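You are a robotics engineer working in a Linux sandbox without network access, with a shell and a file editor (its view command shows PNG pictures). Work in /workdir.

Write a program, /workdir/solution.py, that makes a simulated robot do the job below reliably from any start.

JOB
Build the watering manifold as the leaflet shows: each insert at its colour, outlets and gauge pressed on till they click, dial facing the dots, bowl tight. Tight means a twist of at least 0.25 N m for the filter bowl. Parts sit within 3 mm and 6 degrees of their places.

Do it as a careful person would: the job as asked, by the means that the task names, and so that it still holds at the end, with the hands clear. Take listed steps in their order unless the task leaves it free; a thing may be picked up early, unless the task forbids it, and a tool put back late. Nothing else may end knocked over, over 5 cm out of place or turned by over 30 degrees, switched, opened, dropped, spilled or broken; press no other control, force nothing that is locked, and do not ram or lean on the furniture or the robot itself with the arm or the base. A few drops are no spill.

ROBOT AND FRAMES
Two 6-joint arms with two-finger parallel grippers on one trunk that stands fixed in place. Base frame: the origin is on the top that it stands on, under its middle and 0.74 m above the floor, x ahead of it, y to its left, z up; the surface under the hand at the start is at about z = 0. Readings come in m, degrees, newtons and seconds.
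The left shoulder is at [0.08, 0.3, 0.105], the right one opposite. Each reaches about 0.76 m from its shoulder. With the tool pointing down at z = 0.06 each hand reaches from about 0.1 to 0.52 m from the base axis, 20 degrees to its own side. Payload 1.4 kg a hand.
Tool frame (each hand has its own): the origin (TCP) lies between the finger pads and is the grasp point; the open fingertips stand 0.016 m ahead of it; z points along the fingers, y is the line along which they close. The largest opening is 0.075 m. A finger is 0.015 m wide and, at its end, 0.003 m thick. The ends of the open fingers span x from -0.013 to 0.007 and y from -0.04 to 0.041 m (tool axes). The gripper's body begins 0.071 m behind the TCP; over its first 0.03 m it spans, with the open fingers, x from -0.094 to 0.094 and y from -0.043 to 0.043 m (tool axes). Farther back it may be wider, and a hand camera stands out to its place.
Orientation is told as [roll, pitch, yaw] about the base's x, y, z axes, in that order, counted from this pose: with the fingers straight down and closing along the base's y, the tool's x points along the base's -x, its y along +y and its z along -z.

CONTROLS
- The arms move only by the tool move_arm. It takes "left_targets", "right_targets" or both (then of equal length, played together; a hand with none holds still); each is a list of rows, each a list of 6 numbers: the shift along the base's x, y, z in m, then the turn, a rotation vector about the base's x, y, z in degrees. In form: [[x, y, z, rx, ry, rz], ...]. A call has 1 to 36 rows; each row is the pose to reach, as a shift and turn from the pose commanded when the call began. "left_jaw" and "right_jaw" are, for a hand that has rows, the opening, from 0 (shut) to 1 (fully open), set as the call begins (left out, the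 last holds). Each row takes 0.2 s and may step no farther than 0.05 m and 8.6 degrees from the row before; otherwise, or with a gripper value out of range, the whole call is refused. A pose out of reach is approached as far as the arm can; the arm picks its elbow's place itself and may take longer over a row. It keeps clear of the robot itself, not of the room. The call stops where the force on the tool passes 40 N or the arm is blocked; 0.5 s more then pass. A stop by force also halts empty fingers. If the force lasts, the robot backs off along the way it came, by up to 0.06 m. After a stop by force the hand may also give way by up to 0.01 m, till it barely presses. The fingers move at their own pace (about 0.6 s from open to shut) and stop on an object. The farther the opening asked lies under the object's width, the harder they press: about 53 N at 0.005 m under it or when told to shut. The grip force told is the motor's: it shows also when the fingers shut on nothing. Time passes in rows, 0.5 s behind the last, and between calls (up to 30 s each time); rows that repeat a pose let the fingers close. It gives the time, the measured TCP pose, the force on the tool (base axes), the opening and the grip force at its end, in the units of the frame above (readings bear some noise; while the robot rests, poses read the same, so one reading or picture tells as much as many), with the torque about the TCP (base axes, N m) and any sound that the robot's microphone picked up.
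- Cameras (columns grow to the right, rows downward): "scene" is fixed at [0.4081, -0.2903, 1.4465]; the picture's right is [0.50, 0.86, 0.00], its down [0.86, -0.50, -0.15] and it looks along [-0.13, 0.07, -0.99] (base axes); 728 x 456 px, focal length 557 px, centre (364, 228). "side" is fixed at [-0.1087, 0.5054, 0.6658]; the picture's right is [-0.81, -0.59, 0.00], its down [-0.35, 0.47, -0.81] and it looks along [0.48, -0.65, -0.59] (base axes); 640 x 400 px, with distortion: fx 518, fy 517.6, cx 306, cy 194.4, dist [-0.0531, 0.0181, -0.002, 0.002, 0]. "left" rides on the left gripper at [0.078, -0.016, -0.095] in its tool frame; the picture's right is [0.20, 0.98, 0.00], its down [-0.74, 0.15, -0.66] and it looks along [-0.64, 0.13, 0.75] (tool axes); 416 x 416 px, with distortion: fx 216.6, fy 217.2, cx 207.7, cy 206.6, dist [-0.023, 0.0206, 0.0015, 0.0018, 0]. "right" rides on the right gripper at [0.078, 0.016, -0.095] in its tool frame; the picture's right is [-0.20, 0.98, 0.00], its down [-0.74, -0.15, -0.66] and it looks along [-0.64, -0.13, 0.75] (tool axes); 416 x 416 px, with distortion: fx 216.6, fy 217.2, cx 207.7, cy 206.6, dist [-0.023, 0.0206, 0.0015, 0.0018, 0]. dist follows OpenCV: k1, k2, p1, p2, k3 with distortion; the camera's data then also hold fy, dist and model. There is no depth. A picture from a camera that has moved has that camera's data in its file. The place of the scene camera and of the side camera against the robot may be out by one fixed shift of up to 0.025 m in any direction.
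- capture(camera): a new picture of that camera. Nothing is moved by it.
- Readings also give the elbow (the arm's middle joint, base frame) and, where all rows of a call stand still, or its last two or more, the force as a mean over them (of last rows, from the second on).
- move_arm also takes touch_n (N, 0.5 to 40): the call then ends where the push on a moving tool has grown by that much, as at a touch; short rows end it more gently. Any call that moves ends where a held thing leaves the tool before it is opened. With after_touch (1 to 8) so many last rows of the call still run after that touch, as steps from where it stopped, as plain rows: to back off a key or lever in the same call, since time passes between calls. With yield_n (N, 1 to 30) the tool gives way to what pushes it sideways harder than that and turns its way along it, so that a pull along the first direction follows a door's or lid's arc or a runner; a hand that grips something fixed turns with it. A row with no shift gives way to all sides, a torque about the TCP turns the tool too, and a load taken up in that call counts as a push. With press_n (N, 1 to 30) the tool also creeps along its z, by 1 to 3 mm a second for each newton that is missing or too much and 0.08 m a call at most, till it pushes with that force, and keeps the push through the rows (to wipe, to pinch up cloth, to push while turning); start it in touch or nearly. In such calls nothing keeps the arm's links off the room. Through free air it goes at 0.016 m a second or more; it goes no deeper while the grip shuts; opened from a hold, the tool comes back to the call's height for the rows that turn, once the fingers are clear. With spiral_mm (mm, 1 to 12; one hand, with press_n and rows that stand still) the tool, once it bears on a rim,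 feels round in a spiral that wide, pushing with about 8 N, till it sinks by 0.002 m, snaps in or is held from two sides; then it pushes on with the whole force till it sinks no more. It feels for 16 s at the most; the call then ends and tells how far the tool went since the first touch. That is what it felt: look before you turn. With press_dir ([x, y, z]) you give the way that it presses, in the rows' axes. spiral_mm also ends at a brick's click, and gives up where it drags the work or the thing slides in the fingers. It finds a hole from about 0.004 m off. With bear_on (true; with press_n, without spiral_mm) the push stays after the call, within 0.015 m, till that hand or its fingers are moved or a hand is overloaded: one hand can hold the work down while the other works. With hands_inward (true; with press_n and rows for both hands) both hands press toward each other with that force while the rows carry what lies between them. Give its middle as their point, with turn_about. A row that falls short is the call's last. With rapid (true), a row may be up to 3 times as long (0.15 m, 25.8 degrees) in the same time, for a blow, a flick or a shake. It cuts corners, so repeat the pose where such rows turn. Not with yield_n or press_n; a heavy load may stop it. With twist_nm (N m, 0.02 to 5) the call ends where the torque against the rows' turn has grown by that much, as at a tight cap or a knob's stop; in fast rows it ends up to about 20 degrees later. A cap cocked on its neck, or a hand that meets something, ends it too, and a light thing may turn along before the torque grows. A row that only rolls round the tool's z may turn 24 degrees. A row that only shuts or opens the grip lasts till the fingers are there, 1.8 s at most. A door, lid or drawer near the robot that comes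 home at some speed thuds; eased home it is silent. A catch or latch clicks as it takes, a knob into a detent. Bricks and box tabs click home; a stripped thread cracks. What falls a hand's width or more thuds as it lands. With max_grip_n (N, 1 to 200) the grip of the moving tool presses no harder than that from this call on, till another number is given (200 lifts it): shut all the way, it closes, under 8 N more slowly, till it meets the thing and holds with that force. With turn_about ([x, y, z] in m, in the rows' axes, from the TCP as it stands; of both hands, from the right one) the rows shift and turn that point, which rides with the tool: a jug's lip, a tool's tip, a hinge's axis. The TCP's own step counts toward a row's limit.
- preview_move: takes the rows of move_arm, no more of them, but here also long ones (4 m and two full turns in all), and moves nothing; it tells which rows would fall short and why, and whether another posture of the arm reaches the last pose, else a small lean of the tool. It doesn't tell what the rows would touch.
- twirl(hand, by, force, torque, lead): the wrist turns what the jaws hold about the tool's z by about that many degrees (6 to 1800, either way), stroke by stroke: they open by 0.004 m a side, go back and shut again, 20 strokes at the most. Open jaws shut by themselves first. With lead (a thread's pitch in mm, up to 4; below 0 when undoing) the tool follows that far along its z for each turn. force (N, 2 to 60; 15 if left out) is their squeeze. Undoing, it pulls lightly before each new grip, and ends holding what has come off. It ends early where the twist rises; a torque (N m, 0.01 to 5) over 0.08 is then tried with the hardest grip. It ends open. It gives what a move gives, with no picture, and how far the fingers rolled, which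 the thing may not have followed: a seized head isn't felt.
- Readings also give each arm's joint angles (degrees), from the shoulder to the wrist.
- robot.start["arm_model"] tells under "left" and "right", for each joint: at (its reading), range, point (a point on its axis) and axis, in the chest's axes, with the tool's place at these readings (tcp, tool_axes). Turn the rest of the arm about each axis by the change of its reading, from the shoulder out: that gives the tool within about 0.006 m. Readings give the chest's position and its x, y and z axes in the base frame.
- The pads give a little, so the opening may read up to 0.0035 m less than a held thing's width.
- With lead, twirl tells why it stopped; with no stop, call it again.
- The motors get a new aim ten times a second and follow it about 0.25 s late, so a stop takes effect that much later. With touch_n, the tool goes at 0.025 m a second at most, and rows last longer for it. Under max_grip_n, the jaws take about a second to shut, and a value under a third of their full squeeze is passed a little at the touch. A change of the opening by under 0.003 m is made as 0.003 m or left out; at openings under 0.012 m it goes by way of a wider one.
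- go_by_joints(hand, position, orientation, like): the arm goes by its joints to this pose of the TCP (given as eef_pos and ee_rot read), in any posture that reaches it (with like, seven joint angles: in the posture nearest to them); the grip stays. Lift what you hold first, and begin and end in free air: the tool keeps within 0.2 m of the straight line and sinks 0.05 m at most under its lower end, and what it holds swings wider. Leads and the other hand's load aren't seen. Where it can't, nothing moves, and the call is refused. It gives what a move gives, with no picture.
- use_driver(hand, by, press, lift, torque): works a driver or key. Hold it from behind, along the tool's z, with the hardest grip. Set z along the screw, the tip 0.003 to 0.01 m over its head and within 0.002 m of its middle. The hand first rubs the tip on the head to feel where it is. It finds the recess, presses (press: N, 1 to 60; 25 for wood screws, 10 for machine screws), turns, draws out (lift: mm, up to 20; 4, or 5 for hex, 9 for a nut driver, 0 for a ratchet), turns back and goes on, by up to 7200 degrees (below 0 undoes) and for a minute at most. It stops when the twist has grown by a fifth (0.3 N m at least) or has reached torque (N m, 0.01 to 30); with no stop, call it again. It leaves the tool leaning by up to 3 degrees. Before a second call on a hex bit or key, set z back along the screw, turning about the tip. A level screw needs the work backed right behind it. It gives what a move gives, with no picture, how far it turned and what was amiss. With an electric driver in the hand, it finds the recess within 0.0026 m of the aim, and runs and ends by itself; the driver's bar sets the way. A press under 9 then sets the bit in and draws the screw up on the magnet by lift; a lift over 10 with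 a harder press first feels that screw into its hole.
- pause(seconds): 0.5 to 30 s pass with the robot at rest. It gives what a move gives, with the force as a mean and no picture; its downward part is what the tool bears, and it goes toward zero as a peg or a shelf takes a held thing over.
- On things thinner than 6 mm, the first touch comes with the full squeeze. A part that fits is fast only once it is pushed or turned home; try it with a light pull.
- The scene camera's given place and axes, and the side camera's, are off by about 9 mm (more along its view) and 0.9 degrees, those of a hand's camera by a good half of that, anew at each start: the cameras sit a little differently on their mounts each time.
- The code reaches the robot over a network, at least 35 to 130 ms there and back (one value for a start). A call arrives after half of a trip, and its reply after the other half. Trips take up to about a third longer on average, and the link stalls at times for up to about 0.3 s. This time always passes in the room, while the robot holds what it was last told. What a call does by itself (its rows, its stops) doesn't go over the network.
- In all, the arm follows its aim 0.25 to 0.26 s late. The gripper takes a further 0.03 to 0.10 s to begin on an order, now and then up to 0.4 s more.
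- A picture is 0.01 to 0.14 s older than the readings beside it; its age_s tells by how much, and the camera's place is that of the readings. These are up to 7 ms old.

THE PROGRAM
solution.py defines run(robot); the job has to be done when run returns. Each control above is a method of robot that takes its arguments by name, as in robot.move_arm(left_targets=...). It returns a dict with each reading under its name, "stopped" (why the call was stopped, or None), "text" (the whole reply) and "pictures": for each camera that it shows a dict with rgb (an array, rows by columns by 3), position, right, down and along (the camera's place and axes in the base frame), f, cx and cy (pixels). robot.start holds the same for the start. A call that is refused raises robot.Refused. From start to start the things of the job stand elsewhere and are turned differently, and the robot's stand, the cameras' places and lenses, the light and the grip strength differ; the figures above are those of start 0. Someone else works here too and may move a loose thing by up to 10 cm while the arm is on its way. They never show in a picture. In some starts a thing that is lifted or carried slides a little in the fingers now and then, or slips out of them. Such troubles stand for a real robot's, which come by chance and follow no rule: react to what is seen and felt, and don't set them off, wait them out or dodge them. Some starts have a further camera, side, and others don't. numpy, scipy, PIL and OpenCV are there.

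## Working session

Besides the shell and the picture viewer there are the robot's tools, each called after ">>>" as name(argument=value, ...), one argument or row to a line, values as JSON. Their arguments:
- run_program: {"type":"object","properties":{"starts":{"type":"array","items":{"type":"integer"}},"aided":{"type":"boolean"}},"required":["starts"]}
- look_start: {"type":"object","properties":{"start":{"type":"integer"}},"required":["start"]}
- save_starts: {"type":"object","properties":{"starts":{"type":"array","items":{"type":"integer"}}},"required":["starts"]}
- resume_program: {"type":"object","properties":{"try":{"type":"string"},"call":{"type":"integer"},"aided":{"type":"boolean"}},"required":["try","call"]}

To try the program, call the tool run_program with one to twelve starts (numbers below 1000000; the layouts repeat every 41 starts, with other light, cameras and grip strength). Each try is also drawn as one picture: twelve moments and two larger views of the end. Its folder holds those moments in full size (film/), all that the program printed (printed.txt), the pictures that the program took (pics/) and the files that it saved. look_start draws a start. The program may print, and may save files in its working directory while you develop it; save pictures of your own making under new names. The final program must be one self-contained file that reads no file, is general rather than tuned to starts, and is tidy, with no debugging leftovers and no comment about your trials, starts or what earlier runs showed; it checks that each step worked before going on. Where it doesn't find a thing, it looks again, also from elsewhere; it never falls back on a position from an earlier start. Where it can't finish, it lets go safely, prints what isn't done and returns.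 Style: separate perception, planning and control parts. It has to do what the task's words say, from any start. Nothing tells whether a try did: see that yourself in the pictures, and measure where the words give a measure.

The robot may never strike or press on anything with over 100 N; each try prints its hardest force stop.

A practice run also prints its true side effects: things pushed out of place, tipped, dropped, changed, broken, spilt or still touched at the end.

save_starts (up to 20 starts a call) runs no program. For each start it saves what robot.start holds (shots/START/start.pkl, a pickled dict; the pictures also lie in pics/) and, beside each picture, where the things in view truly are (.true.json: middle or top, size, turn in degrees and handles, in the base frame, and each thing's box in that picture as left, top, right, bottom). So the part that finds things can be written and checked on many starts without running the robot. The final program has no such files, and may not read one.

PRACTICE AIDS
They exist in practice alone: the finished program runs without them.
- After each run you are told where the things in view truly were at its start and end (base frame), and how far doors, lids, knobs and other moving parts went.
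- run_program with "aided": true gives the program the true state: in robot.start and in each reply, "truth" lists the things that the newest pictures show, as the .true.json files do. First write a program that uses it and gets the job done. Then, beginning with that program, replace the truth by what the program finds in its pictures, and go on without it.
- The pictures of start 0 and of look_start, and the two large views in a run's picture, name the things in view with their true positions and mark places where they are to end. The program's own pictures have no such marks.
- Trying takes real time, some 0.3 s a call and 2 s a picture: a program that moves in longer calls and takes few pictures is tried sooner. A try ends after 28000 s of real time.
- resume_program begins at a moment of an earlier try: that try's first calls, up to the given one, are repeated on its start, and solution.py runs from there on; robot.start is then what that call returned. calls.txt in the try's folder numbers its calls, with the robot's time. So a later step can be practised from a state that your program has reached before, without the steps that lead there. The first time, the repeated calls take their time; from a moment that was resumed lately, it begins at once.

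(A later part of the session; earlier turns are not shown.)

>>> resume_program(
  try="012_start1",
  call=22,
)

```text
start 1: the program ran to its end; ended at 73 s after 37 calls; force stops 0; side effects: none; picture: runs/014_start1/film.png
truly, at the start (base frame, m): blue flow insert middle [0.513, -0.472, 0.014], turned 49.0 degrees; yellow flow insert middle [0.496, -0.32, 0.014], turned -135.0 degrees; red flow insert middle [0.397, -0.519, 0.014], turned -115.0 degrees; white flow insert middle [0.492, -0.372, 0.014], turned 48.0 degrees; green flow insert middle [0.539, -0.399, 0.014], turned 149.0 degrees; filter screen middle [0.44, 0.058, 0.035], turned 151.0 degrees; seal ring middle [0.241, -0.057, 0.011], turned -85.0 degrees; barbed outlet middle [0.318, -0.57, 0.015], turned -53.0 degrees; barbed outlet middle [0.304, -0.639, 0.015], turned 57.0 degrees; barbed outlet middle [0.368, -0.584, 0.027], turned -93.0 degrees; barbed outlet middle [0.483, -0.651, 0.015], turned -102.0 degrees; barbed outlet middle [0.508, -0.546, 0.027], turned -123.0 degrees; filter bowl middle [0.474, 0.002, 0.025], turned 81.0 degrees; pressure gauge middle [0.491, -0.108, 0.01], turned 5.0 degrees; tool case middle [0.47, 0.22, 0.058], turned 179.0 degrees; insert strip middle [0.44, -0.44, 0.009], turned -90.0 degrees
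truly, at the end (base frame, m): blue flow insert middle [0.513, -0.472, 0.014], turned 49.0 degrees; yellow flow insert middle [0.496, -0.32, 0.014], turned -135.0 degrees; red flow insert middle [0.397, -0.519, 0.014], turned -115.0 degrees; white flow insert middle [0.492, -0.372, 0.014], turned 48.0 degrees; green flow insert middle [0.539, -0.399, 0.014], turned 149.0 degrees; filter screen middle [0.44, 0.058, 0.035], turned 151.0 degrees; seal ring middle [0.241, -0.057, 0.011], turned -85.0 degrees; barbed outlet middle [0.318, -0.57, 0.015], turned -53.0 degrees; barbed outlet middle [0.304, -0.639, 0.015], turned 57.0 degrees; barbed outlet middle [0.368, -0.584, 0.027], turned -93.0 degrees; barbed outlet middle [0.483, -0.651, 0.015], turned -102.0 degrees; barbed outlet middle [0.508, -0.546, 0.027], turned -123.0 degrees; filter bowl middle [0.474, 0.002, 0.025], turned 81.0 degrees; pressure gauge middle [0.491, -0.108, 0.01], turned 5.0 degrees; insert strip middle [0.44, -0.44, 0.009], turned -90.0 degrees; coiled garden hose middle [0.46, -0.82, 0.032], turned -90.0 degrees
```

```bash
cd /workdir; cat runs/014*/out.txt | cut -c1-200
```

```text
25/50s before [-29.9  52.3  38.6  74.2   0.1  -2.3] err in cam axes [-0.4  0.8  4.5] 92 [-3.7  3.3 -1.2] [-0.3  0.4 -0.6]
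27/51s ext [-29.5  61.9  23.2  78.9  -0.   -2.3] err in cam axes [ 3.8 19.5  6.5] 93 [-4.4  1.8 -1.2] [-0.5  0.3  0.2]
29/53s ext+1 [-29.5  62.6  22.   76.7  -0.1  -2.2] err in cam axes [1.6 8.4 8.6] 104 [-4.6  1.8 -0.4] [-0.5  0.5 -0.1]
31/54s beyond [-29.5  64.8  21.8  77.    0.   -2.2] err in cam axes [1.2 8.4 7.2] 118 [-12.8   7.4  -5.7] [-0.6  0.5 -0.4]
33/55s ret [-29.5  63.6  24.   78.9  -0.   -2.2] err in cam axes [-1.2 -6.2  5.6] 108 [ 2.8 -1.7 -0.9] [-1.2  0.5  1.4]
35/57s ret+1 [-29.5  61.5  25.8  79.3  -0.   -2.2] err in cam axes [0.6 5.  4.9] 104 [ 3.3 -1.9  0.6] [-0.6  0.5 -0.4]
37/59s before [-30.2  47.3  38.   80.5   0.   -2.8] err in cam axes [0.5 0.8 4.8] 69 [ 6.1 -3.1  0.8] [-0.9  0.8 -0.8]
39/60s ext [-30.3  55.9  27.5  75.9  -0.1  -2.8] err in cam axes [ 2.7 16.1  7.7] 97 [ 1.4 -0.2 -0.3] [-1.4  0.6 -1.8]
41/62s ext+1 [-30.3  55.6  28.7  75.7  -0.   -2.8] err in cam axes [0.2 2.8 6.1] 99 [-3.9  2.2 -1.6] [-0.7  0.4 -0.3]
43/63s beyond [-30.4  57.1  21.2  77.9   0.   -2.9] err in cam axes [ 3.1 19.7 11.5] 99 [-4.   2.6 -1.6] [ 0.9 -0.5 -0.7]
45/64s ret [-30.4  56.2  31.3  77.3   0.   -2.9] err in cam axes [-1.6 -7.4  4. ] 92 [ 6.1 -3.9  1.1] [-0.7  0.3  0.5]
47/65s ret+1 [-30.4  57.   29.7  78.2   0.   -2.9] err in cam axes [0.7 4.  5.4] 94 [ 5.5 -4.7  1.3] [-0.5  0.4 -0.2]
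49/67s before [-29.3  39.9  54.9  64.4  -0.   -0.4] err in cam axes [-2.3 -0.1  4.2] 82 [ 1.3 -1.   0.4] [-0.8  0.7 -0.3]
51/68s ext [-29.   46.6  46.4  63.9  -0.   -0.2] err in cam axes [-0.7 -1.   4. ] 103 [-5.3  2.6 -2.2] [-0.3  0.3 -0.5]
53/70s ext+1 [-29.   46.8  46.1  64.1   0.   -0.2] err in cam axes [-0.9 -1.1  3.6] 105 [-4.3  2.8 -2.3] [-0.6  0.4 -0.6]
55/71s beyond [-29.   49.6  39.6  68.4  -0.   -0.1] err in cam axes [-0.8 -0.9  3.7] 100 [-6.1  3.9 -2.7] [-0.5 -0.1  0.2]
57/72s ret [-29.   49.1  44.6  65.8  -0.1  -0.2] err in cam axes [-0.1  0.9  3.5] 100 [ 7.9 -4.3  1. ] [-1.   0.4 -0.3]
59/73s ret+1 [-29.   48.9  45.   65.6  -0.1  -0.1] err in cam axes [-0.1  0.9  3.7] 99 [ 4.  -2.5  1.1] [-0.7  0.2 -0.3]
END 59 73.3 2.423890196
```

```bash
cd /workdir && ls && wc -l src/*.py
```

```text
__pycache__
ba.py
ba0.pkl
ba1.pkl
ba2.pkl
ba2.py
ba3.py
boards.pkl
build.py
cal.pkl
close.pkl
d2.py
dev.py
fing.pkl
fing.py
fing2.pkl
fing2.py
kin.py
km.py
lab.pkl
m.py
materials.txt
mont.py
pics
play.py
runs
shots
sol.py
solution.py
src
start0
t1.py
t10.py
t11.py
t2.py
t3.py
t4.py
t5.py
t6.py
t7.py
t8.py
t9.py
tab.py
train.py
v
worlds.pkl
x0.py
x1.py
x2.py
x3.py
x4.py
xlib.py
  166 src/a_geometry.py
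  214 src/b_models.py
  798 src/c_perception.py
  403 src/d_planning.py
  139 src/e_control.py
  313 src/f_job.py
 2033 total
```

```bash
cd /workdir && cat src/a_geometry.py src/b_models.py
```

```text
"""Builds the watering manifold as its leaflet shows.

The order is the leaflet's: inserts, outlets, seal ring, filter screen, bowl, gauge.
The file has these parts: geometry, models, perception, planning, control and the job.
Lengths are in mm and angles in degrees; a pose is a 4 x 4 matrix. The world frame is the
robot's base frame with the bench top at z = 0.
"""
import functools
import itertools
from dataclasses import dataclass, field

import cv2
import numpy as np
from scipy.optimize import least_squares, linear_sum_assignment
from scipy.spatial.transform import Rotation

cv2.setNumThreads(1)

# ======================================================================================
# Geometry
# ======================================================================================

UP = np.array([0.0, 0.0, 1.0])
RAD = np.pi / 180


def shift(x=0.0, y=0.0, z=0.0):
    pose = np.eye(4)
    pose[:3, 3] = x, y, z
    return pose


def turn(axis, angle):
    """Pose turned about the x (0), y (1) or z (2) axis."""
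    i, j = (axis + 1) % 3, (axis + 2) % 3
    pose = np.eye(4)
    pose[i, i] = pose[j, j] = np.cos(angle * RAD)
    pose[j, i] = np.sin(angle * RAD)
    pose[i, j] = -pose[j, i]
    return pose


def flat(x, y, yaw, z=0.0):
    return shift(x, y, z) @ turn(2, yaw)


def inverse(pose):
    out = np.eye(4)
    out[:3, :3] = pose[:3, :3].T
    out[:3, 3] = -out[:3, :3] @ pose[:3, 3]
    return out


def place(pose, points):
    return np.asarray(points, float) @ pose[:3, :3].T + pose[:3, 3]


def nudged(pose, step, about=None):
    """The pose after a shift and a rotation vector in world axes, turning about a point."""
    about = pose[:3, 3] if about is None else about
    rotation = cv2.Rodrigues(np.asarray(step[3:], float) * RAD)[0]
    out = np.eye(4)
    out[:3, :3] = rotation @ pose[:3, :3]
    out[:3, 3] = rotation @ (pose[:3, 3] - about) + about + step[:3]
    return out


def gap(start, end, local=(0, 0, 0)):
    """Shift of a point that rides with the pose, and rotation vector, from start to end."""
    rotation = Rotation.from_matrix(end[:3, :3] @ start[:3, :3].T).as_rotvec(degrees=True)
    return np.r_[place(end, local) - place(start, local), rotation]


def length(vector):
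    return np.linalg.norm(vector, axis=-1)


def unit(vector):
    return vector / (length(vector)[..., None] + 1e-12)


def heading(vector):
    return np.arctan2(vector[1], vector[0]) / RAD


def lean(pose):
    """Angle between the pose's z axis and the vertical."""
    return np.arccos(np.clip(pose[2, 2], -1, 1)) / RAD


def wrap(angle):
    return (angle + 180) % 360 - 180


def circle(radius, z=0.0, count=32, x=0.0, y=0.0):
    angles = (np.arange(count) + 0.5) * 2 * np.pi / count
    return np.c_[x + radius * np.cos(angles), y + radius * np.sin(angles), np.full(count, float(z))]


def corners(low, high):
    return np.array(list(itertools.product(*zip(low, high))), float)


def along(points, spacing):
    """Points spread evenly along a polyline, and the line's direction at each."""
    points = np.asarray(points, float)
    spots, directions = [], []
        count = max(1, round(length(b - a) / spacing))
        spots.append(a + np.outer((np.arange(count) + 0.5) / count, b - a))
        directions.append(np.tile(unit(b - a), (count, 1)))
    return np.vstack(spots), np.vstack(directions)


# ----- The arm. Joints: swing, three pitches, side bend, roll about the tool's z. -----

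DOWN = np.diag([-1.0, 1.0, -1.0, 1.0])
ARM_BASE = {"left": np.array([60.0, 300.0, 105.0]), "right": np.array([60.0, -300.0, 105.0])}
JOINT_AXIS = (2, 1, 1, 1, 0, 2)
JOINT_AT = ((0, 0, 0), (20, 0, 0), (0, 0, 264), (-60, 0, 245), (0, 0, 74), (0, 0, 0))
TCP_AT = np.array([44.0, 0.0, 166.3])
JOINT_LOW = np.array([-148.0, -88, 2, -88, -88, -118])
JOINT_HIGH = np.array([148.0, 118, 175, 88, 88, 118])


def hand_pose(point, yaw, pitch=0.0):
    """Fingers down, turned by yaw; a positive pitch raises the hand's camera."""
    return flat(point[0], point[1], yaw, point[2]) @ DOWN @ turn(1, pitch)


def link_poses(side, joints):
    """Poses of the six links and, last, of the tool."""
    pose, poses = shift(*ARM_BASE[side]), []
    for axis, at, angle in zip(JOINT_AXIS, JOINT_AT, joints):
        step = turn(axis, angle)
        step[:3, 3] = at
        pose = pose @ step
        poses.append(pose)
    return poses + [pose @ shift(*TCP_AT)]


def forward(side, joints):
    return link_poses(side, joints)[-1]


def solve_joints(side, tool):
    """Joint angles for one tool pose or a stack of them, with the elbow up; NaN where it is too far."""
    wrist = tool[..., :3, 3] - tool[..., :3, :3] @ TCP_AT - ARM_BASE[side]
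    swing = np.arctan2(wrist[..., 1], wrist[..., 0])
    across = np.cos(swing)[..., None] * tool[..., 1, :3] - np.sin(swing)[..., None] * tool[..., 0, :3]
    outward = np.cos(swing) * tool[..., 0, 2] + np.sin(swing) * tool[..., 1, 2]
    pitch = np.arctan2(outward, tool[..., 2, 2]) % (2 * np.pi)
    bend, roll = -np.arcsin(np.clip(across[..., 2], -1, 1)), np.arctan2(across[..., 0], across[..., 1])
    upper, fore, hand = JOINT_AT[2][2], length(JOINT_AT[3]), JOINT_AT[4][2]
    out = length(wrist[..., :2]) - JOINT_AT[1][0] - hand * np.sin(pitch)
    high = wrist[..., 2] - hand * np.cos(pitch)
    cosine = (out ** 2 + high ** 2 - upper ** 2 - fore ** 2) / (2 * upper * fore)
    fold = np.arccos(np.where(np.abs(cosine) <= 1, cosine, np.nan))
    shoulder = np.arctan2(out, high) - np.arctan2(fore * np.sin(fold), upper + fore * cosine)
    elbow = fold + np.arctan2(-JOINT_AT[3][0], JOINT_AT[3][2])
    return np.stack([swing, shoulder, elbow, pitch - shoulder - elbow, bend, roll], -1) / RAD


def joint_margin(joints):
    """Degrees left to the nearest joint's end; negative where there is no such posture."""
    return np.nan_to_num(np.minimum(joints - JOINT_LOW, JOINT_HIGH - joints).min(-1), nan=-90)


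# ======================================================================================
# Models: what the things look like and how much room they take
# ======================================================================================

@dataclass
class Piece:
    """A convex piece of one material. A face has a normal and shows only from that side."""
    material: str
    points: np.ndarray
    level: float
    normal: np.ndarray = None


@dataclass
class Solid:
    """A box, or an upright cylinder, for keeping clear of."""
    pose: np.ndarray
    half: np.ndarray
    is_round: bool = False


class Room:
    """The solids that an arm has to keep clear of."""

    def __init__(self, solids):
        poses = np.array([solid.pose for solid in solids])
        self.axes, self.centres = poses[:, :3, :3], poses[:, :3, 3]
        self.half = np.array([solid.half for solid in solids], float)
        self.is_round = np.array([solid.is_round for solid in solids])
        self.extent = (np.abs(self.axes) @ self.half[..., None])[..., 0]

    def gaps(self, points, margins=0.0, enough=25.0):
        """The least gap between the points and each solid that is near them."""
        low, high = ((points.T - margins).min(1) - enough, (points.T + margins).max(1) + enough)
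        near = ((self.centres + self.extent > low) & (self.centres - self.extent < high)).all(1)
        local = np.abs((points - self.centres[near, None]) @ self.axes[near])
        is_round = self.is_round[near]
        local[is_round, :, 0] = np.hypot(local[is_round, :, 0], local[is_round, :, 1])
        local[is_round, :, 1] = -1e3
        beyond = local - self.half[near, None]
        distance = length(np.maximum(beyond, 0)) + np.minimum(beyond.max(2), 0)
        return np.r_[(distance - margins).min(1), enough]


@dataclass
class Shape:
    """Pieces stacked along z, with the foot at z = 0."""
    pieces: list = field(default_factory=list)
    solids: list = field(default_factory=list)

    def drum(self, material, radius, low, high, bevel=0.0, x=0.0):
        rings = [(radius, low + bevel), (radius, high - bevel)]
        rings += [(radius - bevel, low), (radius - bevel, high)] if bevel else []
        points = np.vstack([circle(r, z, x=x) for r, z in rings])
        self.pieces.append(Piece(material, points, (low + high) / 2))
        half = np.array([radius, radius, (high - low) / 2])
        self.solids.append(Solid(shift(x, 0, (low + high) / 2), half, True))
        return self

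    def block(self, material, low, high):
        low, high = np.array(low, float), np.array(high, float)
        self.pieces.append(Piece(material, corners(low, high), (low[2] + high[2]) / 2))
        self.solids.append(Solid(shift(*(low + high) / 2), (high - low) / 2))
        return self

    def face(self, material, points, normal=UP):
        """Paints a flat patch on the piece that was added last."""
        self.pieces.append(Piece(material, points, self.pieces[-1].level, np.array(normal, float)))
        return self

    def points(self):
        return np.vstack([piece.points for piece in self.pieces])

    def middle(self):
        return (self.points.min(0) + self.points.max(0)) / 2


# ----- The manifold. Its frame lies on the bench under the middle port; x runs from the
# filter head along the ports, and the dots are on the -y side. -----

COLOURS = ("blue", "yellow", "red", "white", "green")
PORT_X = (-100.0, -50.0, 0.0, 50.0, 100.0)
GAUGE_X, HEAD_X = -155.0, -220.2
BOARD_LOW, BOARD_HIGH = (-299.7, -61.7, 0.0), (148.8, 44.6, 12.0)
DOT_Y, DOT_RADIUS = -33.85, 8.93
BODY_HALF, BODY_TOP, HEAD_RADIUS = 18.56, 42.0, 29.6
PORT_TOP, GAUGE_PORT_TOP, NECK_TOP = 55.0, 57.0, 59.5


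def board_shape():
    top = BOARD_HIGH[2]
    shape = Shape().block("wood", BOARD_LOW, BOARD_HIGH)
    for colour, x in zip(COLOURS, PORT_X):
        shape.face(colour, circle(DOT_RADIUS, top, x=x, y=DOT_Y))
    shape.block("dark", (-254, -BODY_HALF, top), (120, BODY_HALF, BODY_TOP))
    shape.drum("dark", HEAD_RADIUS, top, BODY_TOP, x=HEAD_X)
    shape.block("brass", (-282, -10, 16), (-254, 10, 37))
    shape.drum("dark", 18.5, BODY_TOP, NECK_TOP, x=HEAD_X)
    shape.drum("brass", 11, BODY_TOP, GAUGE_PORT_TOP, x=GAUGE_X)
    for x in PORT_X:
        shape.drum("dark", 10.5, BODY_TOP, PORT_TOP, x=x)
    return shape


def insert_shape(colour):
    return Shape().drum(colour, 5.2, 0, 12, 0.7).drum(colour, 8.5, 12, 28, 0.7)


def gauge_shape():
    """The dial faces -y."""
    shape = Shape().drum("brass", 4.8, 0, 13, 0.7).drum("brass", 8.5, 13, 24)
    dial = shift(z=45) @ turn(0, 90)
    shape.pieces.append(Piece("steel", place(dial, np.vstack([circle(22, -10), circle(22, 10)])), 45))
    shape.solids.append(Solid(dial, np.array([22.0, 22, 10]), True))
    return shape.face("white", place(dial, circle(20, 10)), (0, -1, 0))


def leaflet_shape():
    """A sheet that leans back from its lower edge, which runs along x."""
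    sheet = turn(0, LEAFLET_SLOPE)
    points = place(sheet, corners((-LEAFLET_HALF, 0, 0), (LEAFLET_HALF, LEAFLET_TALL, 0)))
    solid = Solid(sheet @ shift(0, LEAFLET_TALL / 2, -40), np.array([LEAFLET_HALF, LEAFLET_TALL / 2, 40]))
    return Shape([Piece("white", points, 0)], [solid])


def case_shape():
    shape = Shape().block("paint", (-172, -77, 0), (172, 77, 115))
    shape.solids.append(Solid(shift(z=130), np.array([60.0, 10, 15])))
    return shape


LEAFLET_HALF, LEAFLET_TALL, LEAFLET_SLOPE = 210.0, 300.0, 60.0
BOARD = board_shape()
SHAPES = {
    "board": BOARD,
    **{colour: insert_shape(colour) for colour in COLOURS},
    "outlet": Shape().drum("glass", 14.5, 0, 34).drum("dark", 15, 34, 37.5, 0.5)
                     .drum("dark", 3.6, 37.5, 53, 1),
    "ring": Shape().drum("red", 28, 0, 6).face("hollow", circle(20, 6)),
    "screen": Shape().drum("orange", 12, 0, 20).drum("mesh", 11.7, 20, 50).drum("orange", 12, 50, 70),
    "bowl": Shape().drum("blue", 25.5, 0, 20).face("shade", circle(19.5), -UP)
                   .drum("blue", 24.5, 20, 77, 2),
    "gauge": gauge_shape(),
    "rest": Shape().drum("wood", 23, 0, 8).drum("wood", 16, 8, 11),
    "strip": Shape().block("wood", (-110, -20, 0), (110, 20, 18)),
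    "holder": Shape().block("wood", (-25, -25, 0), (25, 25, 22)),
    "case": case_shape(),
    "leaflet": leaflet_shape(),
    "hose": Shape().drum("dark", 107, 0, 63).face("hollow", circle(80, 32)),
}

STRIP_HOLES, STRIP_FLOOR, HOLDER_FLOOR, RING_REST = (-84, -42, 0, 42, 84), 6.0, 9.0, 8.0
MAST = np.linspace((0, 0, 0), (-125, 0, 640), 9)
WORK_AREA = np.array([(-620.0, -340), (520, 440)])      # in the board's frame; walls may stand past its high ends
LARGE = ("leaflet", "case", "hose")
PARTS = {**dict.fromkeys(COLOURS, 1), "outlet": 5, "ring": 1, "screen": 1, "bowl": 1, "gauge": 1}


@dataclass(eq=False)
class Thing:
    kind: str
    pose: np.ndarray
    sunk: bool = False          # its stem is in a hole
    mounted: bool = False
    grain: float = 1.0          # size of a pixel on it when it was last seen

    @property
    def shape(self):
        """What can be seen of it."""
        return Shape(SHAPES[self.kind].pieces[1:], SHAPES[self.kind].solids) if self.sunk else SHAPES[self.kind]

    @property
    def middle(self):
        return place(self.pose, SHAPES[self.kind].middle)

    @property
    def points(self):
        return place(self.pose, SHAPES[self.kind].points)

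    @property
    def solids(self):
        return [Solid(self.pose @ solid.pose, solid.half, solid.is_round) for solid in self.shape.solids]


def lying(kind, x, y, yaw, z=0.0, flip=False):
    """A part on its side, with its middle over (x, y) and its top end toward yaw; a gauge dial up, or flipped."""
    shape = SHAPES[kind]
    rise = shape.points[:, 1].max()
    return flat(x, y, yaw, z + rise) @ turn(1, 90) @ turn(2, 90 if flip else -90) @ shift(z=-shape.middle[2])


# ----- A finger, in the tool frame; its thickness counts outward from the pad. -----

FINGER_TIP, FINGER_FRONT = 16.0, 5.0
FINGER_Z = np.array([16, 14, 10, 0, -10, -20, -30, -40, -47, -62])
FINGER_THICK = np.array([2.6, 3.0, 3.7, 5.49, 7.21, 11.22, 15.44, 19.62, 22.5, 23.0])
FINGER_BACK = np.array([-4.0, -6.4, -11.1, -21.88, -30.59, -39.42, -48.21, -57.0, -75.0, -94.0])
FULL_OPENING = 75.0


def pad_recess(z):
    return -0.54 + 0.06 * (FINGER_TIP - z)


def finger_points(sign, opening, rows):
    """Corners of the stretch of one finger between the given rows of its profile."""
    z, back, thick = FINGER_Z[rows], FINGER_BACK[rows], FINGER_THICK[rows]
    points = np.vstack([np.c_[x + 0 * z, y, z] for x in (FINGER_FRONT, back) for y in (pad_recess(z), thick)])
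    points[:, 1] = sign * (points[:, 1] + opening / 2)
    return points
```

```bash
cd /workdir && sed -n 1,420p src/c_perception.py
```

```text
# ======================================================================================
# Perception
# ======================================================================================

# A colour is told by log(R/G), log(B/G) and log brightness, each against the bench top.
# For each material: its share of a picture, then mean, spread and correlations (12, 13, 23).
MATERIALS = {
#MAT
}
COLOUR_LOW, COLOUR_STEP, COLOUR_CELLS = np.array([-1.2, -1.7, -2.2]), np.array([0.025, 0.025, 0.1]), (128, 128, 36)


def evidence_tables():
    """For each material and colour cell: the log odds that a pixel shows that material."""
    cells = np.stack(np.meshgrid(*map(np.arange, COLOUR_CELLS), indexing="ij"), -1).reshape(-1, 3)
    colours = (COLOUR_LOW + (cells + 0.5) * COLOUR_STEP).astype(np.float32)
    density, anything = {}, 1e-3
    for name, (share, mean, spread, (ab, ac, bc)) in MATERIALS.items():
        root = np.linalg.cholesky(np.array([[1, ab, ac], [ab, 1, bc], [ac, bc, 1]]) * np.outer(spread, spread))
        squared = (((colours - mean) @ np.linalg.inv(root).T) ** 2).sum(1)
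        density[name] = (0.07 / np.linalg.det(root) * (1 + squared / 8) ** -5.5).astype(np.float32)
        anything = anything + share * density[name]
    return {name: np.clip(np.log(value / anything + 1e-9), -3, 3).astype(np.float32)
            for name, value in density.items()}


EVIDENCE = evidence_tables()


def told_camera(picture):
    """The camera's pose as the robot tells it."""
    pose = shift(*np.array(picture["position"]) * 1000)
    u, _, v = np.linalg.svd(np.array([picture["right"], picture["down"], picture["along"]]).T)
    pose[:3, :3] = u @ v
    return pose


def sample(image, pixels, border=None):
    pixels = np.asarray(pixels, np.float32)
    grid = pixels if pixels.ndim == 3 else pixels[None]
    mode = cv2.BORDER_REPLICATE if border is None else cv2.BORDER_CONSTANT
    values = cv2.remap(image, grid[..., 0], grid[..., 1], cv2.INTER_LINEAR, borderMode=mode, borderValue=border or 0)
    return values if pixels.ndim == 3 else values[0]


def fill_hull(image, pixels, value):
    hull = cv2.convexHull(np.round(np.clip(pixels, -3000, 3000) * 16).astype(np.int32))
    cv2.fillConvexPoly(image, hull, value, shift=4)


class View:
    """An undistorted picture, its camera's pose, and a mask of the pixels that are in the open."""

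    def __init__(self, picture, pose):
        self.focal = np.array([picture["f"], picture.get("fy", picture["f"])])
        self.centre = np.array([picture["cx"], picture["cy"]])
        self.rgb = np.asarray(picture["rgb"], np.float32)
        self.size = self.rgb.shape[1::-1]
        if np.any(picture.get("dist", 0)):
            lens = np.array([[self.focal[0], 0, self.centre[0]], [0, self.focal[1], self.centre[1]], [0, 0, 1]])
            maps = cv2.initUndistortRectifyMap(lens, np.array(picture["dist"], float), None, lens,
                                               self.size, cv2.CV_32FC1)
            self.rgb = np.maximum(cv2.remap(self.rgb, *maps, cv2.INTER_CUBIC, borderMode=cv2.BORDER_REPLICATE), 0)
        self.pose = pose
        self.open = np.ones(self.rgb.shape[:2], np.float32)
        self.cells = None

    @property
    def eye(self):
        return self.pose[:3, 3]

    def project(self, points):
        local = (np.asarray(points) - self.eye) @ self.pose[:3, :3]
        return local[..., :2] / np.maximum(local[..., 2:], 5) * self.focal + self.centre

    def on_plane(self, pixels, z):
        pixels = np.asarray(pixels, float)
        rays = np.c_[(pixels - self.centre) / self.focal, np.ones(len(pixels))] @ self.pose[:3, :3].T
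        return self.eye + rays * ((z - self.eye[2]) / np.minimum(rays[:, 2], -0.02))[:, None]

    def in_front(self, points):
        return (np.atleast_2d(points) - self.eye) @ self.pose[:3, 2] > 20

    def sees(self, points):
        return (sample(self.open, self.project(np.atleast_2d(points)), 0) > 0.99) & self.in_front(points)

    def hide(self, points, margin=2):
        """Marks the outline of a convex thing as not in the open."""
        pixels = self.project(points)
        fill_hull(self.open, (pixels[:, None] + circle(margin, count=8)[:, :2]).reshape(-1, 2), 0)

    def colours(self):
        """Colour features, with the most common greenish colour of the picture as the bench's."""
        logs = np.log(cv2.GaussianBlur(self.rgb, (0, 0), 0.6) + 12)
        features = np.dstack([logs[..., 0] - logs[..., 1], logs[..., 2] - logs[..., 1], logs.mean(2)])
        rows, columns = np.nonzero(self.open[::4, ::4])
        ground = self.on_plane(np.c_[columns, rows] * 4, 0)
        some = features[::4, ::4][rows, columns]
        greenish = (some[:, 0] > -0.35) & (some[:, 0] < 0.06) & (some[:, 0] + some[:, 1] < -0.08) & (some[:, 2] > 4.2)
        on_bench = greenish & (length((ground[:, :2] - (330, -200)) / (270, 500)) < 1)
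        some = some[on_bench if on_bench.sum() > 100 else greenish if greenish.any() else slice(None)]
        bench = np.median(some, axis=0)
        for reach in (0.12, 0.08):
            near = length((some - bench) / (1, 1, 5)) < reach
            bench = np.median(some[near], axis=0) if near.any() else bench
        return features - bench

    def evidence(self, material):
        if self.cells is None:
            cells = np.clip((self.colours() - COLOUR_LOW) / COLOUR_STEP, 0, np.subtract(COLOUR_CELLS, 1))
            self.cells = np.ravel_multi_index(cells.astype(int).transpose(2, 0, 1), COLOUR_CELLS)
        return EVIDENCE[material][self.cells]

    def bare(self):
        return np.maximum(self.evidence("bench"), self.evidence("shadow")) > -0.7


def visible_pieces(shape, pose, eye):
    """The pieces that face the eye, the farthest first."""
    eye = place(inverse(pose), eye)
    pieces = [p for p in shape.pieces if p.normal is None or (eye - p.points[0]) @ p.normal > 0]
    return sorted(pieces, key=lambda piece: -abs(piece.level - eye[2]))


# ----- Coarse search: slide a drawing of the thing over the colour evidence. -----

def match(view, shape, poses, reach, cell, ranked=True):
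    """Slides each pose along the bench by up to reach; gives (score, pose) pairs, if ranked the best first.

    The picture and the drawing are both cast onto a level plane through the thing. The score
    is the evidence summed over the drawing, in mm2, less the like colour just around it.
    """
    middle = place(poses[0], shape.middle)

    def cast(points):
        rays = points - view.eye
        return (view.eye + rays * ((middle[2] - view.eye[2]) / np.minimum(rays[:, 2:], -8)) - middle)[:, :2] / cell

    half = int(min(max(np.abs(cast(place(pose, shape.points))).max() for pose in poses), 150)) + 4
    slide = int(np.ceil(reach / cell))
    steps = np.arange(-half - slide, half + slide + 1) * cell
    pixels = view.project(middle + np.dstack([*np.meshgrid(steps, steps), np.zeros((len(steps),) * 2)]))
    materials = sorted({piece.material for piece in shape.pieces} & set(MATERIALS))
    layers = [sample(view.evidence(material) * view.open, pixels, 0) for material in materials]
    alike = np.maximum(np.max(layers, axis=0), 0)
    results = []
    for pose in poses:
        drawing = np.zeros((2 * half + 1,) * 2, np.uint8)
        for piece in visible_pieces(shape, pose, view.eye):
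            label = materials.index(piece.material) + 1 if piece.material in materials else 255
            fill_hull(drawing, cast(place(pose, piece.points)) + half, label)
        body = (drawing > 0).astype(np.uint8)
        rim = cv2.dilate(body, np.ones((7, 7), np.uint8)) - cv2.dilate(body, np.ones((3, 3), np.uint8))
        score = -0.7 * cv2.matchTemplate(alike, rim.astype(np.float32), cv2.TM_CCORR)
        for label, layer in enumerate(layers, 1):
            score += cv2.matchTemplate(layer, (drawing == label).astype(np.float32), cv2.TM_CCORR)
        _, best, _, (column, row) = cv2.minMaxLoc(score)
        results.append((best * cell ** 2, shift((column - slide) * cell, (row - slide) * cell) @ pose))
    return sorted(results, key=lambda result: -result[0]) if ranked else results


def agreement(view, shape, pose):
    """Mean evidence over the thing's drawing (-3 to 3), and the share of it that is in the open."""
    drawing, pieces = draw(view, shape, pose)
    total = count = 0.0
    for label, piece in enumerate(pieces, 1):
        if piece.material in MATERIALS:
            weights = view.open[drawing == label]
            total += view.evidence(piece.material)[drawing == label] @ weights
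            count += weights.sum()
    whole = cv2.contourArea(cv2.convexHull(view.project(place(pose, shape.points)).astype(np.float32)))
    return total / max(count, 1), view.open[drawing > 0].sum() / max(whole, 1)


def stands_out(view, shape, pose):
    """Whether bare bench, or what is known already, shows around the thing."""
    body = (draw(view, shape, pose)[0] > 0).astype(np.uint8)
    around = cv2.dilate(body, np.ones((13, 13), np.uint8)) > cv2.dilate(body, np.ones((5, 5), np.uint8))
    return (view.bare()[around] | (view.open[around] == 0)).mean() > 0.55


def draw(view, shape, pose):
    pieces = visible_pieces(shape, pose, view.eye)
    drawing = np.zeros(view.open.shape, np.uint8)
    for label, piece in enumerate(pieces, 1):
        fill_hull(drawing, view.project(place(pose, piece.points)), label)
    return drawing, pieces


# ----- Fine fit: pull a model's edges onto the picture's edges. -----

@dataclass
class Edges:
    """Points of a model, the picture's normal at each, and how far off the picture's edge lies."""
    points: np.ndarray
    normals: np.ndarray
    offsets: np.ndarray
    weights: np.ndarray


def scan_lines(view, points, normals, reach):
    steps = np.arange(-reach - 1.5, reach + 1.6, 0.5)
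    return steps[2:-2], view.project(points)[:, None] + steps[:, None] * normals[:, None]


def strongest(points, normals, steps, strength, reach, gate=1.0):
    """Picks the strongest step near the middle of each scan line, to a fraction of a pixel."""
    rows = np.arange(len(points))
    peaks = (strength[:, 1:-1] >= strength[:, :-2]) & (strength[:, 1:-1] >= strength[:, 2:])
    merit = (strength * gate * np.exp(-0.5 * (steps / reach) ** 2))[:, 1:-1] * peaks
    best = merit.argmax(1) + 1
    before, peak, after = (strength[rows, best + k] for k in (-1, 0, 1))
    offsets = steps[best] + 0.25 * np.clip((before - after) / np.minimum(before - 2 * peak + after, -1e-6), -2, 2)
    return Edges(points, normals, offsets, np.clip((merit[rows, best - 1] - 6) / 30, 0, 1))


def marked_edges(view, points, tangents, outward, contrast, reach):
    """Finds edges whose change of colour, going outward, is known."""
    pixels = view.project(points)
    normals = unit((view.project(points + 0.1 * tangents) - pixels)[:, ::-1] * (1, -1))
    across = ((view.project(points + outward) - pixels) * normals).sum(1)
    normals *= np.sign(across)[:, None]
    steps, lines = scan_lines(view, points, normals, reach)
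    signal = (sample(view.rgb, lines) * unit(contrast)[:, None]).sum(2)
    edges = strongest(points, normals, steps, signal[:, 4:] - signal[:, :-4], reach)
    edges.weights *= (sample(view.open, pixels, 0) > 0.99) & (np.abs(across) > 0.3)
    return edges


def shape_edges(view, shape, pose, reach):
    """Finds the outlines between the thing's materials and around it."""
    drawing, pieces = draw(view, shape, pose)
    names = np.array([""] + [piece.material for piece in pieces])
    limit = np.subtract(view.size, 1)
    found = []
    for piece in (p for p in pieces if p.material in MATERIALS or p.material == "hollow"):
        world = place(pose, piece.points)
        pixels = view.project(world)
        loop = cv2.convexHull(pixels.astype(np.float32), returnPoints=False)[:, 0]
        loop = np.r_[loop, loop[0]]
        run = np.r_[0, np.cumsum(length(np.diff(pixels[loop], axis=0)))]
        if not 6 < run[-1] < 3000:
            continue
        spots = np.arange(0.7, run[-1], max(2.0, run[-1] / 120))
        points = np.stack([np.interp(spots, run, world[loop, k]) for k in range(3)], 1)
        index = np.searchsorted(run, spots)
        normals = unit(pixels[loop[index]] - pixels[loop[index - 1]])[:, ::-1] * (1, -1)
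        pixels = view.project(points)
        inner, outer = (names[drawing[tuple(np.clip(np.round(pixels + side * normals), 0, limit).astype(int).T[::-1])]]
                        for side in (-1.2, 2.0))
        keep = (inner == piece.material) & (outer != piece.material)
        keep &= sample(view.open, pixels + 2 * normals, 0) * sample(view.open, pixels - 2 * normals, 0) > 0.99
        material = piece.material
        if material == "hollow":
            material, normals = shape.pieces[0].material, -normals
        if keep.any():
            steps, lines = scan_lines(view, points[keep], normals[keep], reach + 0.5)
            colours, evidence = sample(view.rgb, lines), sample(view.evidence(material), lines)
            inward = np.pad(evidence, ((0, 0), (2, 2)), "edge")
            gate = np.clip((inward[:, :-8] - inward[:, 8:]) / 2, 0, 1)
            found.append(strongest(points[keep], normals[keep], steps,
                                   length(colours[:, 4:] - colours[:, :-4]), reach, gate))
    if not found:
        return Edges(np.zeros((0, 3)), np.zeros((0, 2)), np.zeros(0), np.zeros(0))
    return Edges(*(np.concatenate([getattr(e, name) for e in found]) for name in Edges.__annotations__))


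def spread(shifts, turns, axes=np.eye(4)):
    """Information matrix of a pose that is known within these deviations along the given axes."""
    both = np.kron(np.eye(2), axes[:3, :3])
    return both @ np.diag(1.0 / np.r_[np.broadcast_to(shifts, 3), np.broadcast_to(turns, 3)] ** 2) @ both.T


@dataclass
class Fit:
    pose: np.ndarray
    support: float
    share: float
    information: np.ndarray


def fit_pose(views, find_edges, pose, prior, pivot, reaches=(3, 2.5, 2, 2), expected=None):
    """Robust least squares on the edges that find_edges(view, pose, reach) gives.

    The prior is the information about the expected pose, at the pivot (in the thing's frame).
    The support is the number of edge points that lie on the model at the end; share is their share.
    """
    expected = pose if expected is None else expected
    for reach in reaches:
        about = place(pose, pivot)
        rows, offsets, weights = [], [], []
        for view in views:
            edges = find_edges(view, pose, reach)
            local = (edges.points - view.eye) @ view.pose[:3, :3]
            scaled = edges.normals * view.focal / local[:, 2:]
            push = np.c_[scaled, -(scaled * local[:, :2]).sum(1) / local[:, 2]] @ view.pose[:3, :3].T
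            rows.append(np.c_[push, np.cross(edges.points - about, push) * RAD])
            offsets.append(edges.offsets)
            weights.append(edges.weights)
        rows, offsets, weights = np.vstack(rows), np.concatenate(offsets), np.concatenate(weights)
        step, pull = np.zeros(6), prior @ gap(pose, expected, pivot)
        for width in (reach / 2, reach / 3, reach / 4, reach / 4):
            robust = weights / (1 + ((offsets - rows @ step) / width) ** 2) / EDGE_NOISE ** 2
            information = rows.T @ (rows * robust[:, None])
            step = np.linalg.solve(information + prior, rows.T @ (robust * offsets) + pull)
        pose = nudged(pose, step, about)
    support = float(((np.abs(offsets - rows @ step) < 0.8) & (weights > 0.1)).sum())
    return Fit(pose, support, support / max(len(offsets), 1), information)


EDGE_NOISE = 0.8


def fit_shape(views, shape, pose, prior, **options):
    return fit_pose(views, lambda view, now, reach: shape_edges(view, shape, now, reach),
                    pose, prior, shape.middle, **options)


# ----- The board as the landmark for all cameras. -----

def board_marks():
    """Edge points with outward direction, colour change and the range of facing that shows them."""
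    dots = ((50, 90, 170), (215, 175, 40), (200, 50, 50), (215, 205, 195), (60, 135, 60))
    wood, top, marks = np.array([190, 135, 85]), BOARD_HIGH[2], []

    def add(points, outward, contrast, facing=(-1, 1)):
        marks.append(np.c_[points, np.broadcast_to(outward, points.shape),
                           np.tile(np.r_[contrast, facing], (len(points), 1))])

    def add_circle(x, y, z, radius, count, *more):
        add(circle(radius, z, count, x, y), circle(1, 0, count), *more)

    for x, dot in zip(PORT_X, dots):
        add_circle(x, DOT_Y, top, DOT_RADIUS, 24, wood - dot)
        add_circle(x, 0, 54.47, 5.77, 16, (1, 1, 1))
    add_circle(GAUGE_X, 0, 56.65, 5.24, 16, (1, 1, 0))
    add_circle(GAUGE_X, 0, 56.65, 10.79, 24, (-1, -0.8, 0.5), (-1, 0))
    add_circle(HEAD_X, 0, 59.23, 13.3, 32, (1, 1, 1), (0, 1))
    foot = circle(HEAD_RADIUS, top, 48, HEAD_X)
    foot = foot[np.abs(foot[:, 1]) > 23]
    add(foot, unit(foot - (HEAD_X, 0, top)), (1, 0.5, 0), (0.1, 1))
    (x0, y0, _), (x1, y1, _) = BOARD_LOW, BOARD_HIGH
    for a, b, outward in (((x0, y0), (x1, y0), (0, -1, 0)), ((x0, y1), (x1, y1), (0, 1, 0)),
                          ((x0, y0), (x0, y1), (-1, 0, 0)), ((x1, y0), (x1, y1), (1, 0, 0))):
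        add(along([(*a, top), (*b, top)], 7)[0], outward, (-1, 1, 0.3), (-1, 0.02))
        add(along([(*a, 0), (*b, 0)], 14)[0], outward, (-1, 1, 0.3), (0.1, 1))
    for side in (-1, 1):
        add(along([(-185, side * BODY_HALF, top), (115, side * BODY_HALF, top)], 7)[0],
            (0, side, 0), (1, 0.5, 0), (0.1, 1))
    return np.vstack(marks)


BOARD_MARKS = board_marks()


def board_edges(view, pose, reach):
    points, outward, contrast, facing = np.split(BOARD_MARKS, (3, 6, 9), axis=1)
    eye = place(inverse(pose), view.eye)
    sight = unit(eye - points)
    turned = (outward * sight).sum(1)
    shown = (turned > facing[:, 0]) & (turned < facing[:, 1])
    for z in (18, 26, 34, BODY_TOP, PORT_TOP):
        x, y, _ = (points + sight * ((z - points[:, 2]) / sight[:, 2])[:, None]).T
        behind = (np.abs(y) < (BODY_HALF + 1.5 if z <= BODY_TOP else 12)) & (x > -285) & (x < 122)
        behind |= np.hypot(x - HEAD_X, y) < (HEAD_RADIUS + 2 if z <= BODY_TOP else 20)
        shown &= ~behind | (points[:, 2] > 20) | (facing[:, 0] > 0) & (points[:, 2] > 5)
    world = place(pose, points)
    shown &= view.sees(world)
    shown[0] |= not shown.any()
    outward = outward[shown] @ pose[:3, :3].T
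    return marked_edges(view, world[shown], np.cross(pose[:3, 2], outward), outward, contrast[shown], reach)


def align_to_board(view, board, pivot, prior, reaches=(6, 4, 3, 2, 2), start=None):
    """Corrects the view's pose so that the board, which stands at its known pose, fits the picture."""
    fit = fit_pose([view], board_edges, board if start is None else start, prior,
                   place(inverse(board), pivot), reaches, board)
    fit.pose = board @ inverse(fit.pose) @ view.pose
    return fit


# ----- The fingers, which tell where a hand's camera sits on its mount. -----

def hide_gripper(view, tool, opening, margin=2):
    for sign in (-1, 1):
        for rows in (slice(0, 5), slice(4, 8), slice(7, None)):
            view.hide(place(tool, finger_points(sign, opening, rows)), margin)
    view.hide(place(tool, corners((-94, -65, -110), (8, 65, -56))), margin + 2)


def finger_marks(opening):
    """Edge points of both fingers in the tool frame, with tangent and outward direction."""
    marks = []
    for sign in (-1, 1):
        z = FINGER_Z[1:-1]
        outer = np.c_[FINGER_FRONT + 0 * z, FINGER_THICK[1:-1], z]
        inner = np.c_[FINGER_BACK[1:7], pad_recess(z[:6]), z[:6]]
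        tip = [(FINGER_FRONT, 0.6, FINGER_TIP), (FINGER_FRONT, 1.6, FINGER_TIP)]
        for line, outward, spacing in ((outer, (0, 1, 0), 2), (inner, (0, -1, 0), 3), (tip, (0, 0, 1), 0.25)):
            points, tangents = along((np.array(line) + (0, opening / 2, 0)) * (1, sign, 1), spacing)
            marks.append(np.c_[points, tangents, np.tile(np.multiply(outward, (1, sign, 1)), (len(points), 1))])
    return np.split(np.vstack(marks), 3, axis=1)


def find_camera_mount(pictures, nominal, opening):
    """The camera's pose in the tool frame, from pictures of the open fingers; None if unclear."""
    view = View({**pictures[0], "rgb": np.mean([p["rgb"] for p in pictures], axis=0)}, nominal)
    points, tangents, outward = finger_marks(opening)
    brightness = cv2.GaussianBlur(np.log(view.rgb.mean(2) + 20), (0, 0), 1)
    random, best = np.random.default_rng(0), np.zeros(3)
    for scatter in (6, 3, 1.5, 0.7):
        shifts = best + (random.normal(size=(600, 3)) * scatter * (0.7, 0.7, 1.4)) @ nominal[:3, :3].T
        shifts[0] = best
        pixels = view.project(points + shifts[:, None])
        aside = 2 * unit(view.project(points + 0.1 * outward + shifts[:, None]) - pixels)
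        steps = np.clip(sample(brightness, pixels + aside) - sample(brightness, pixels - aside), -0.2, 0.4)
        best = shifts[steps.sum(1).argmax()]
```

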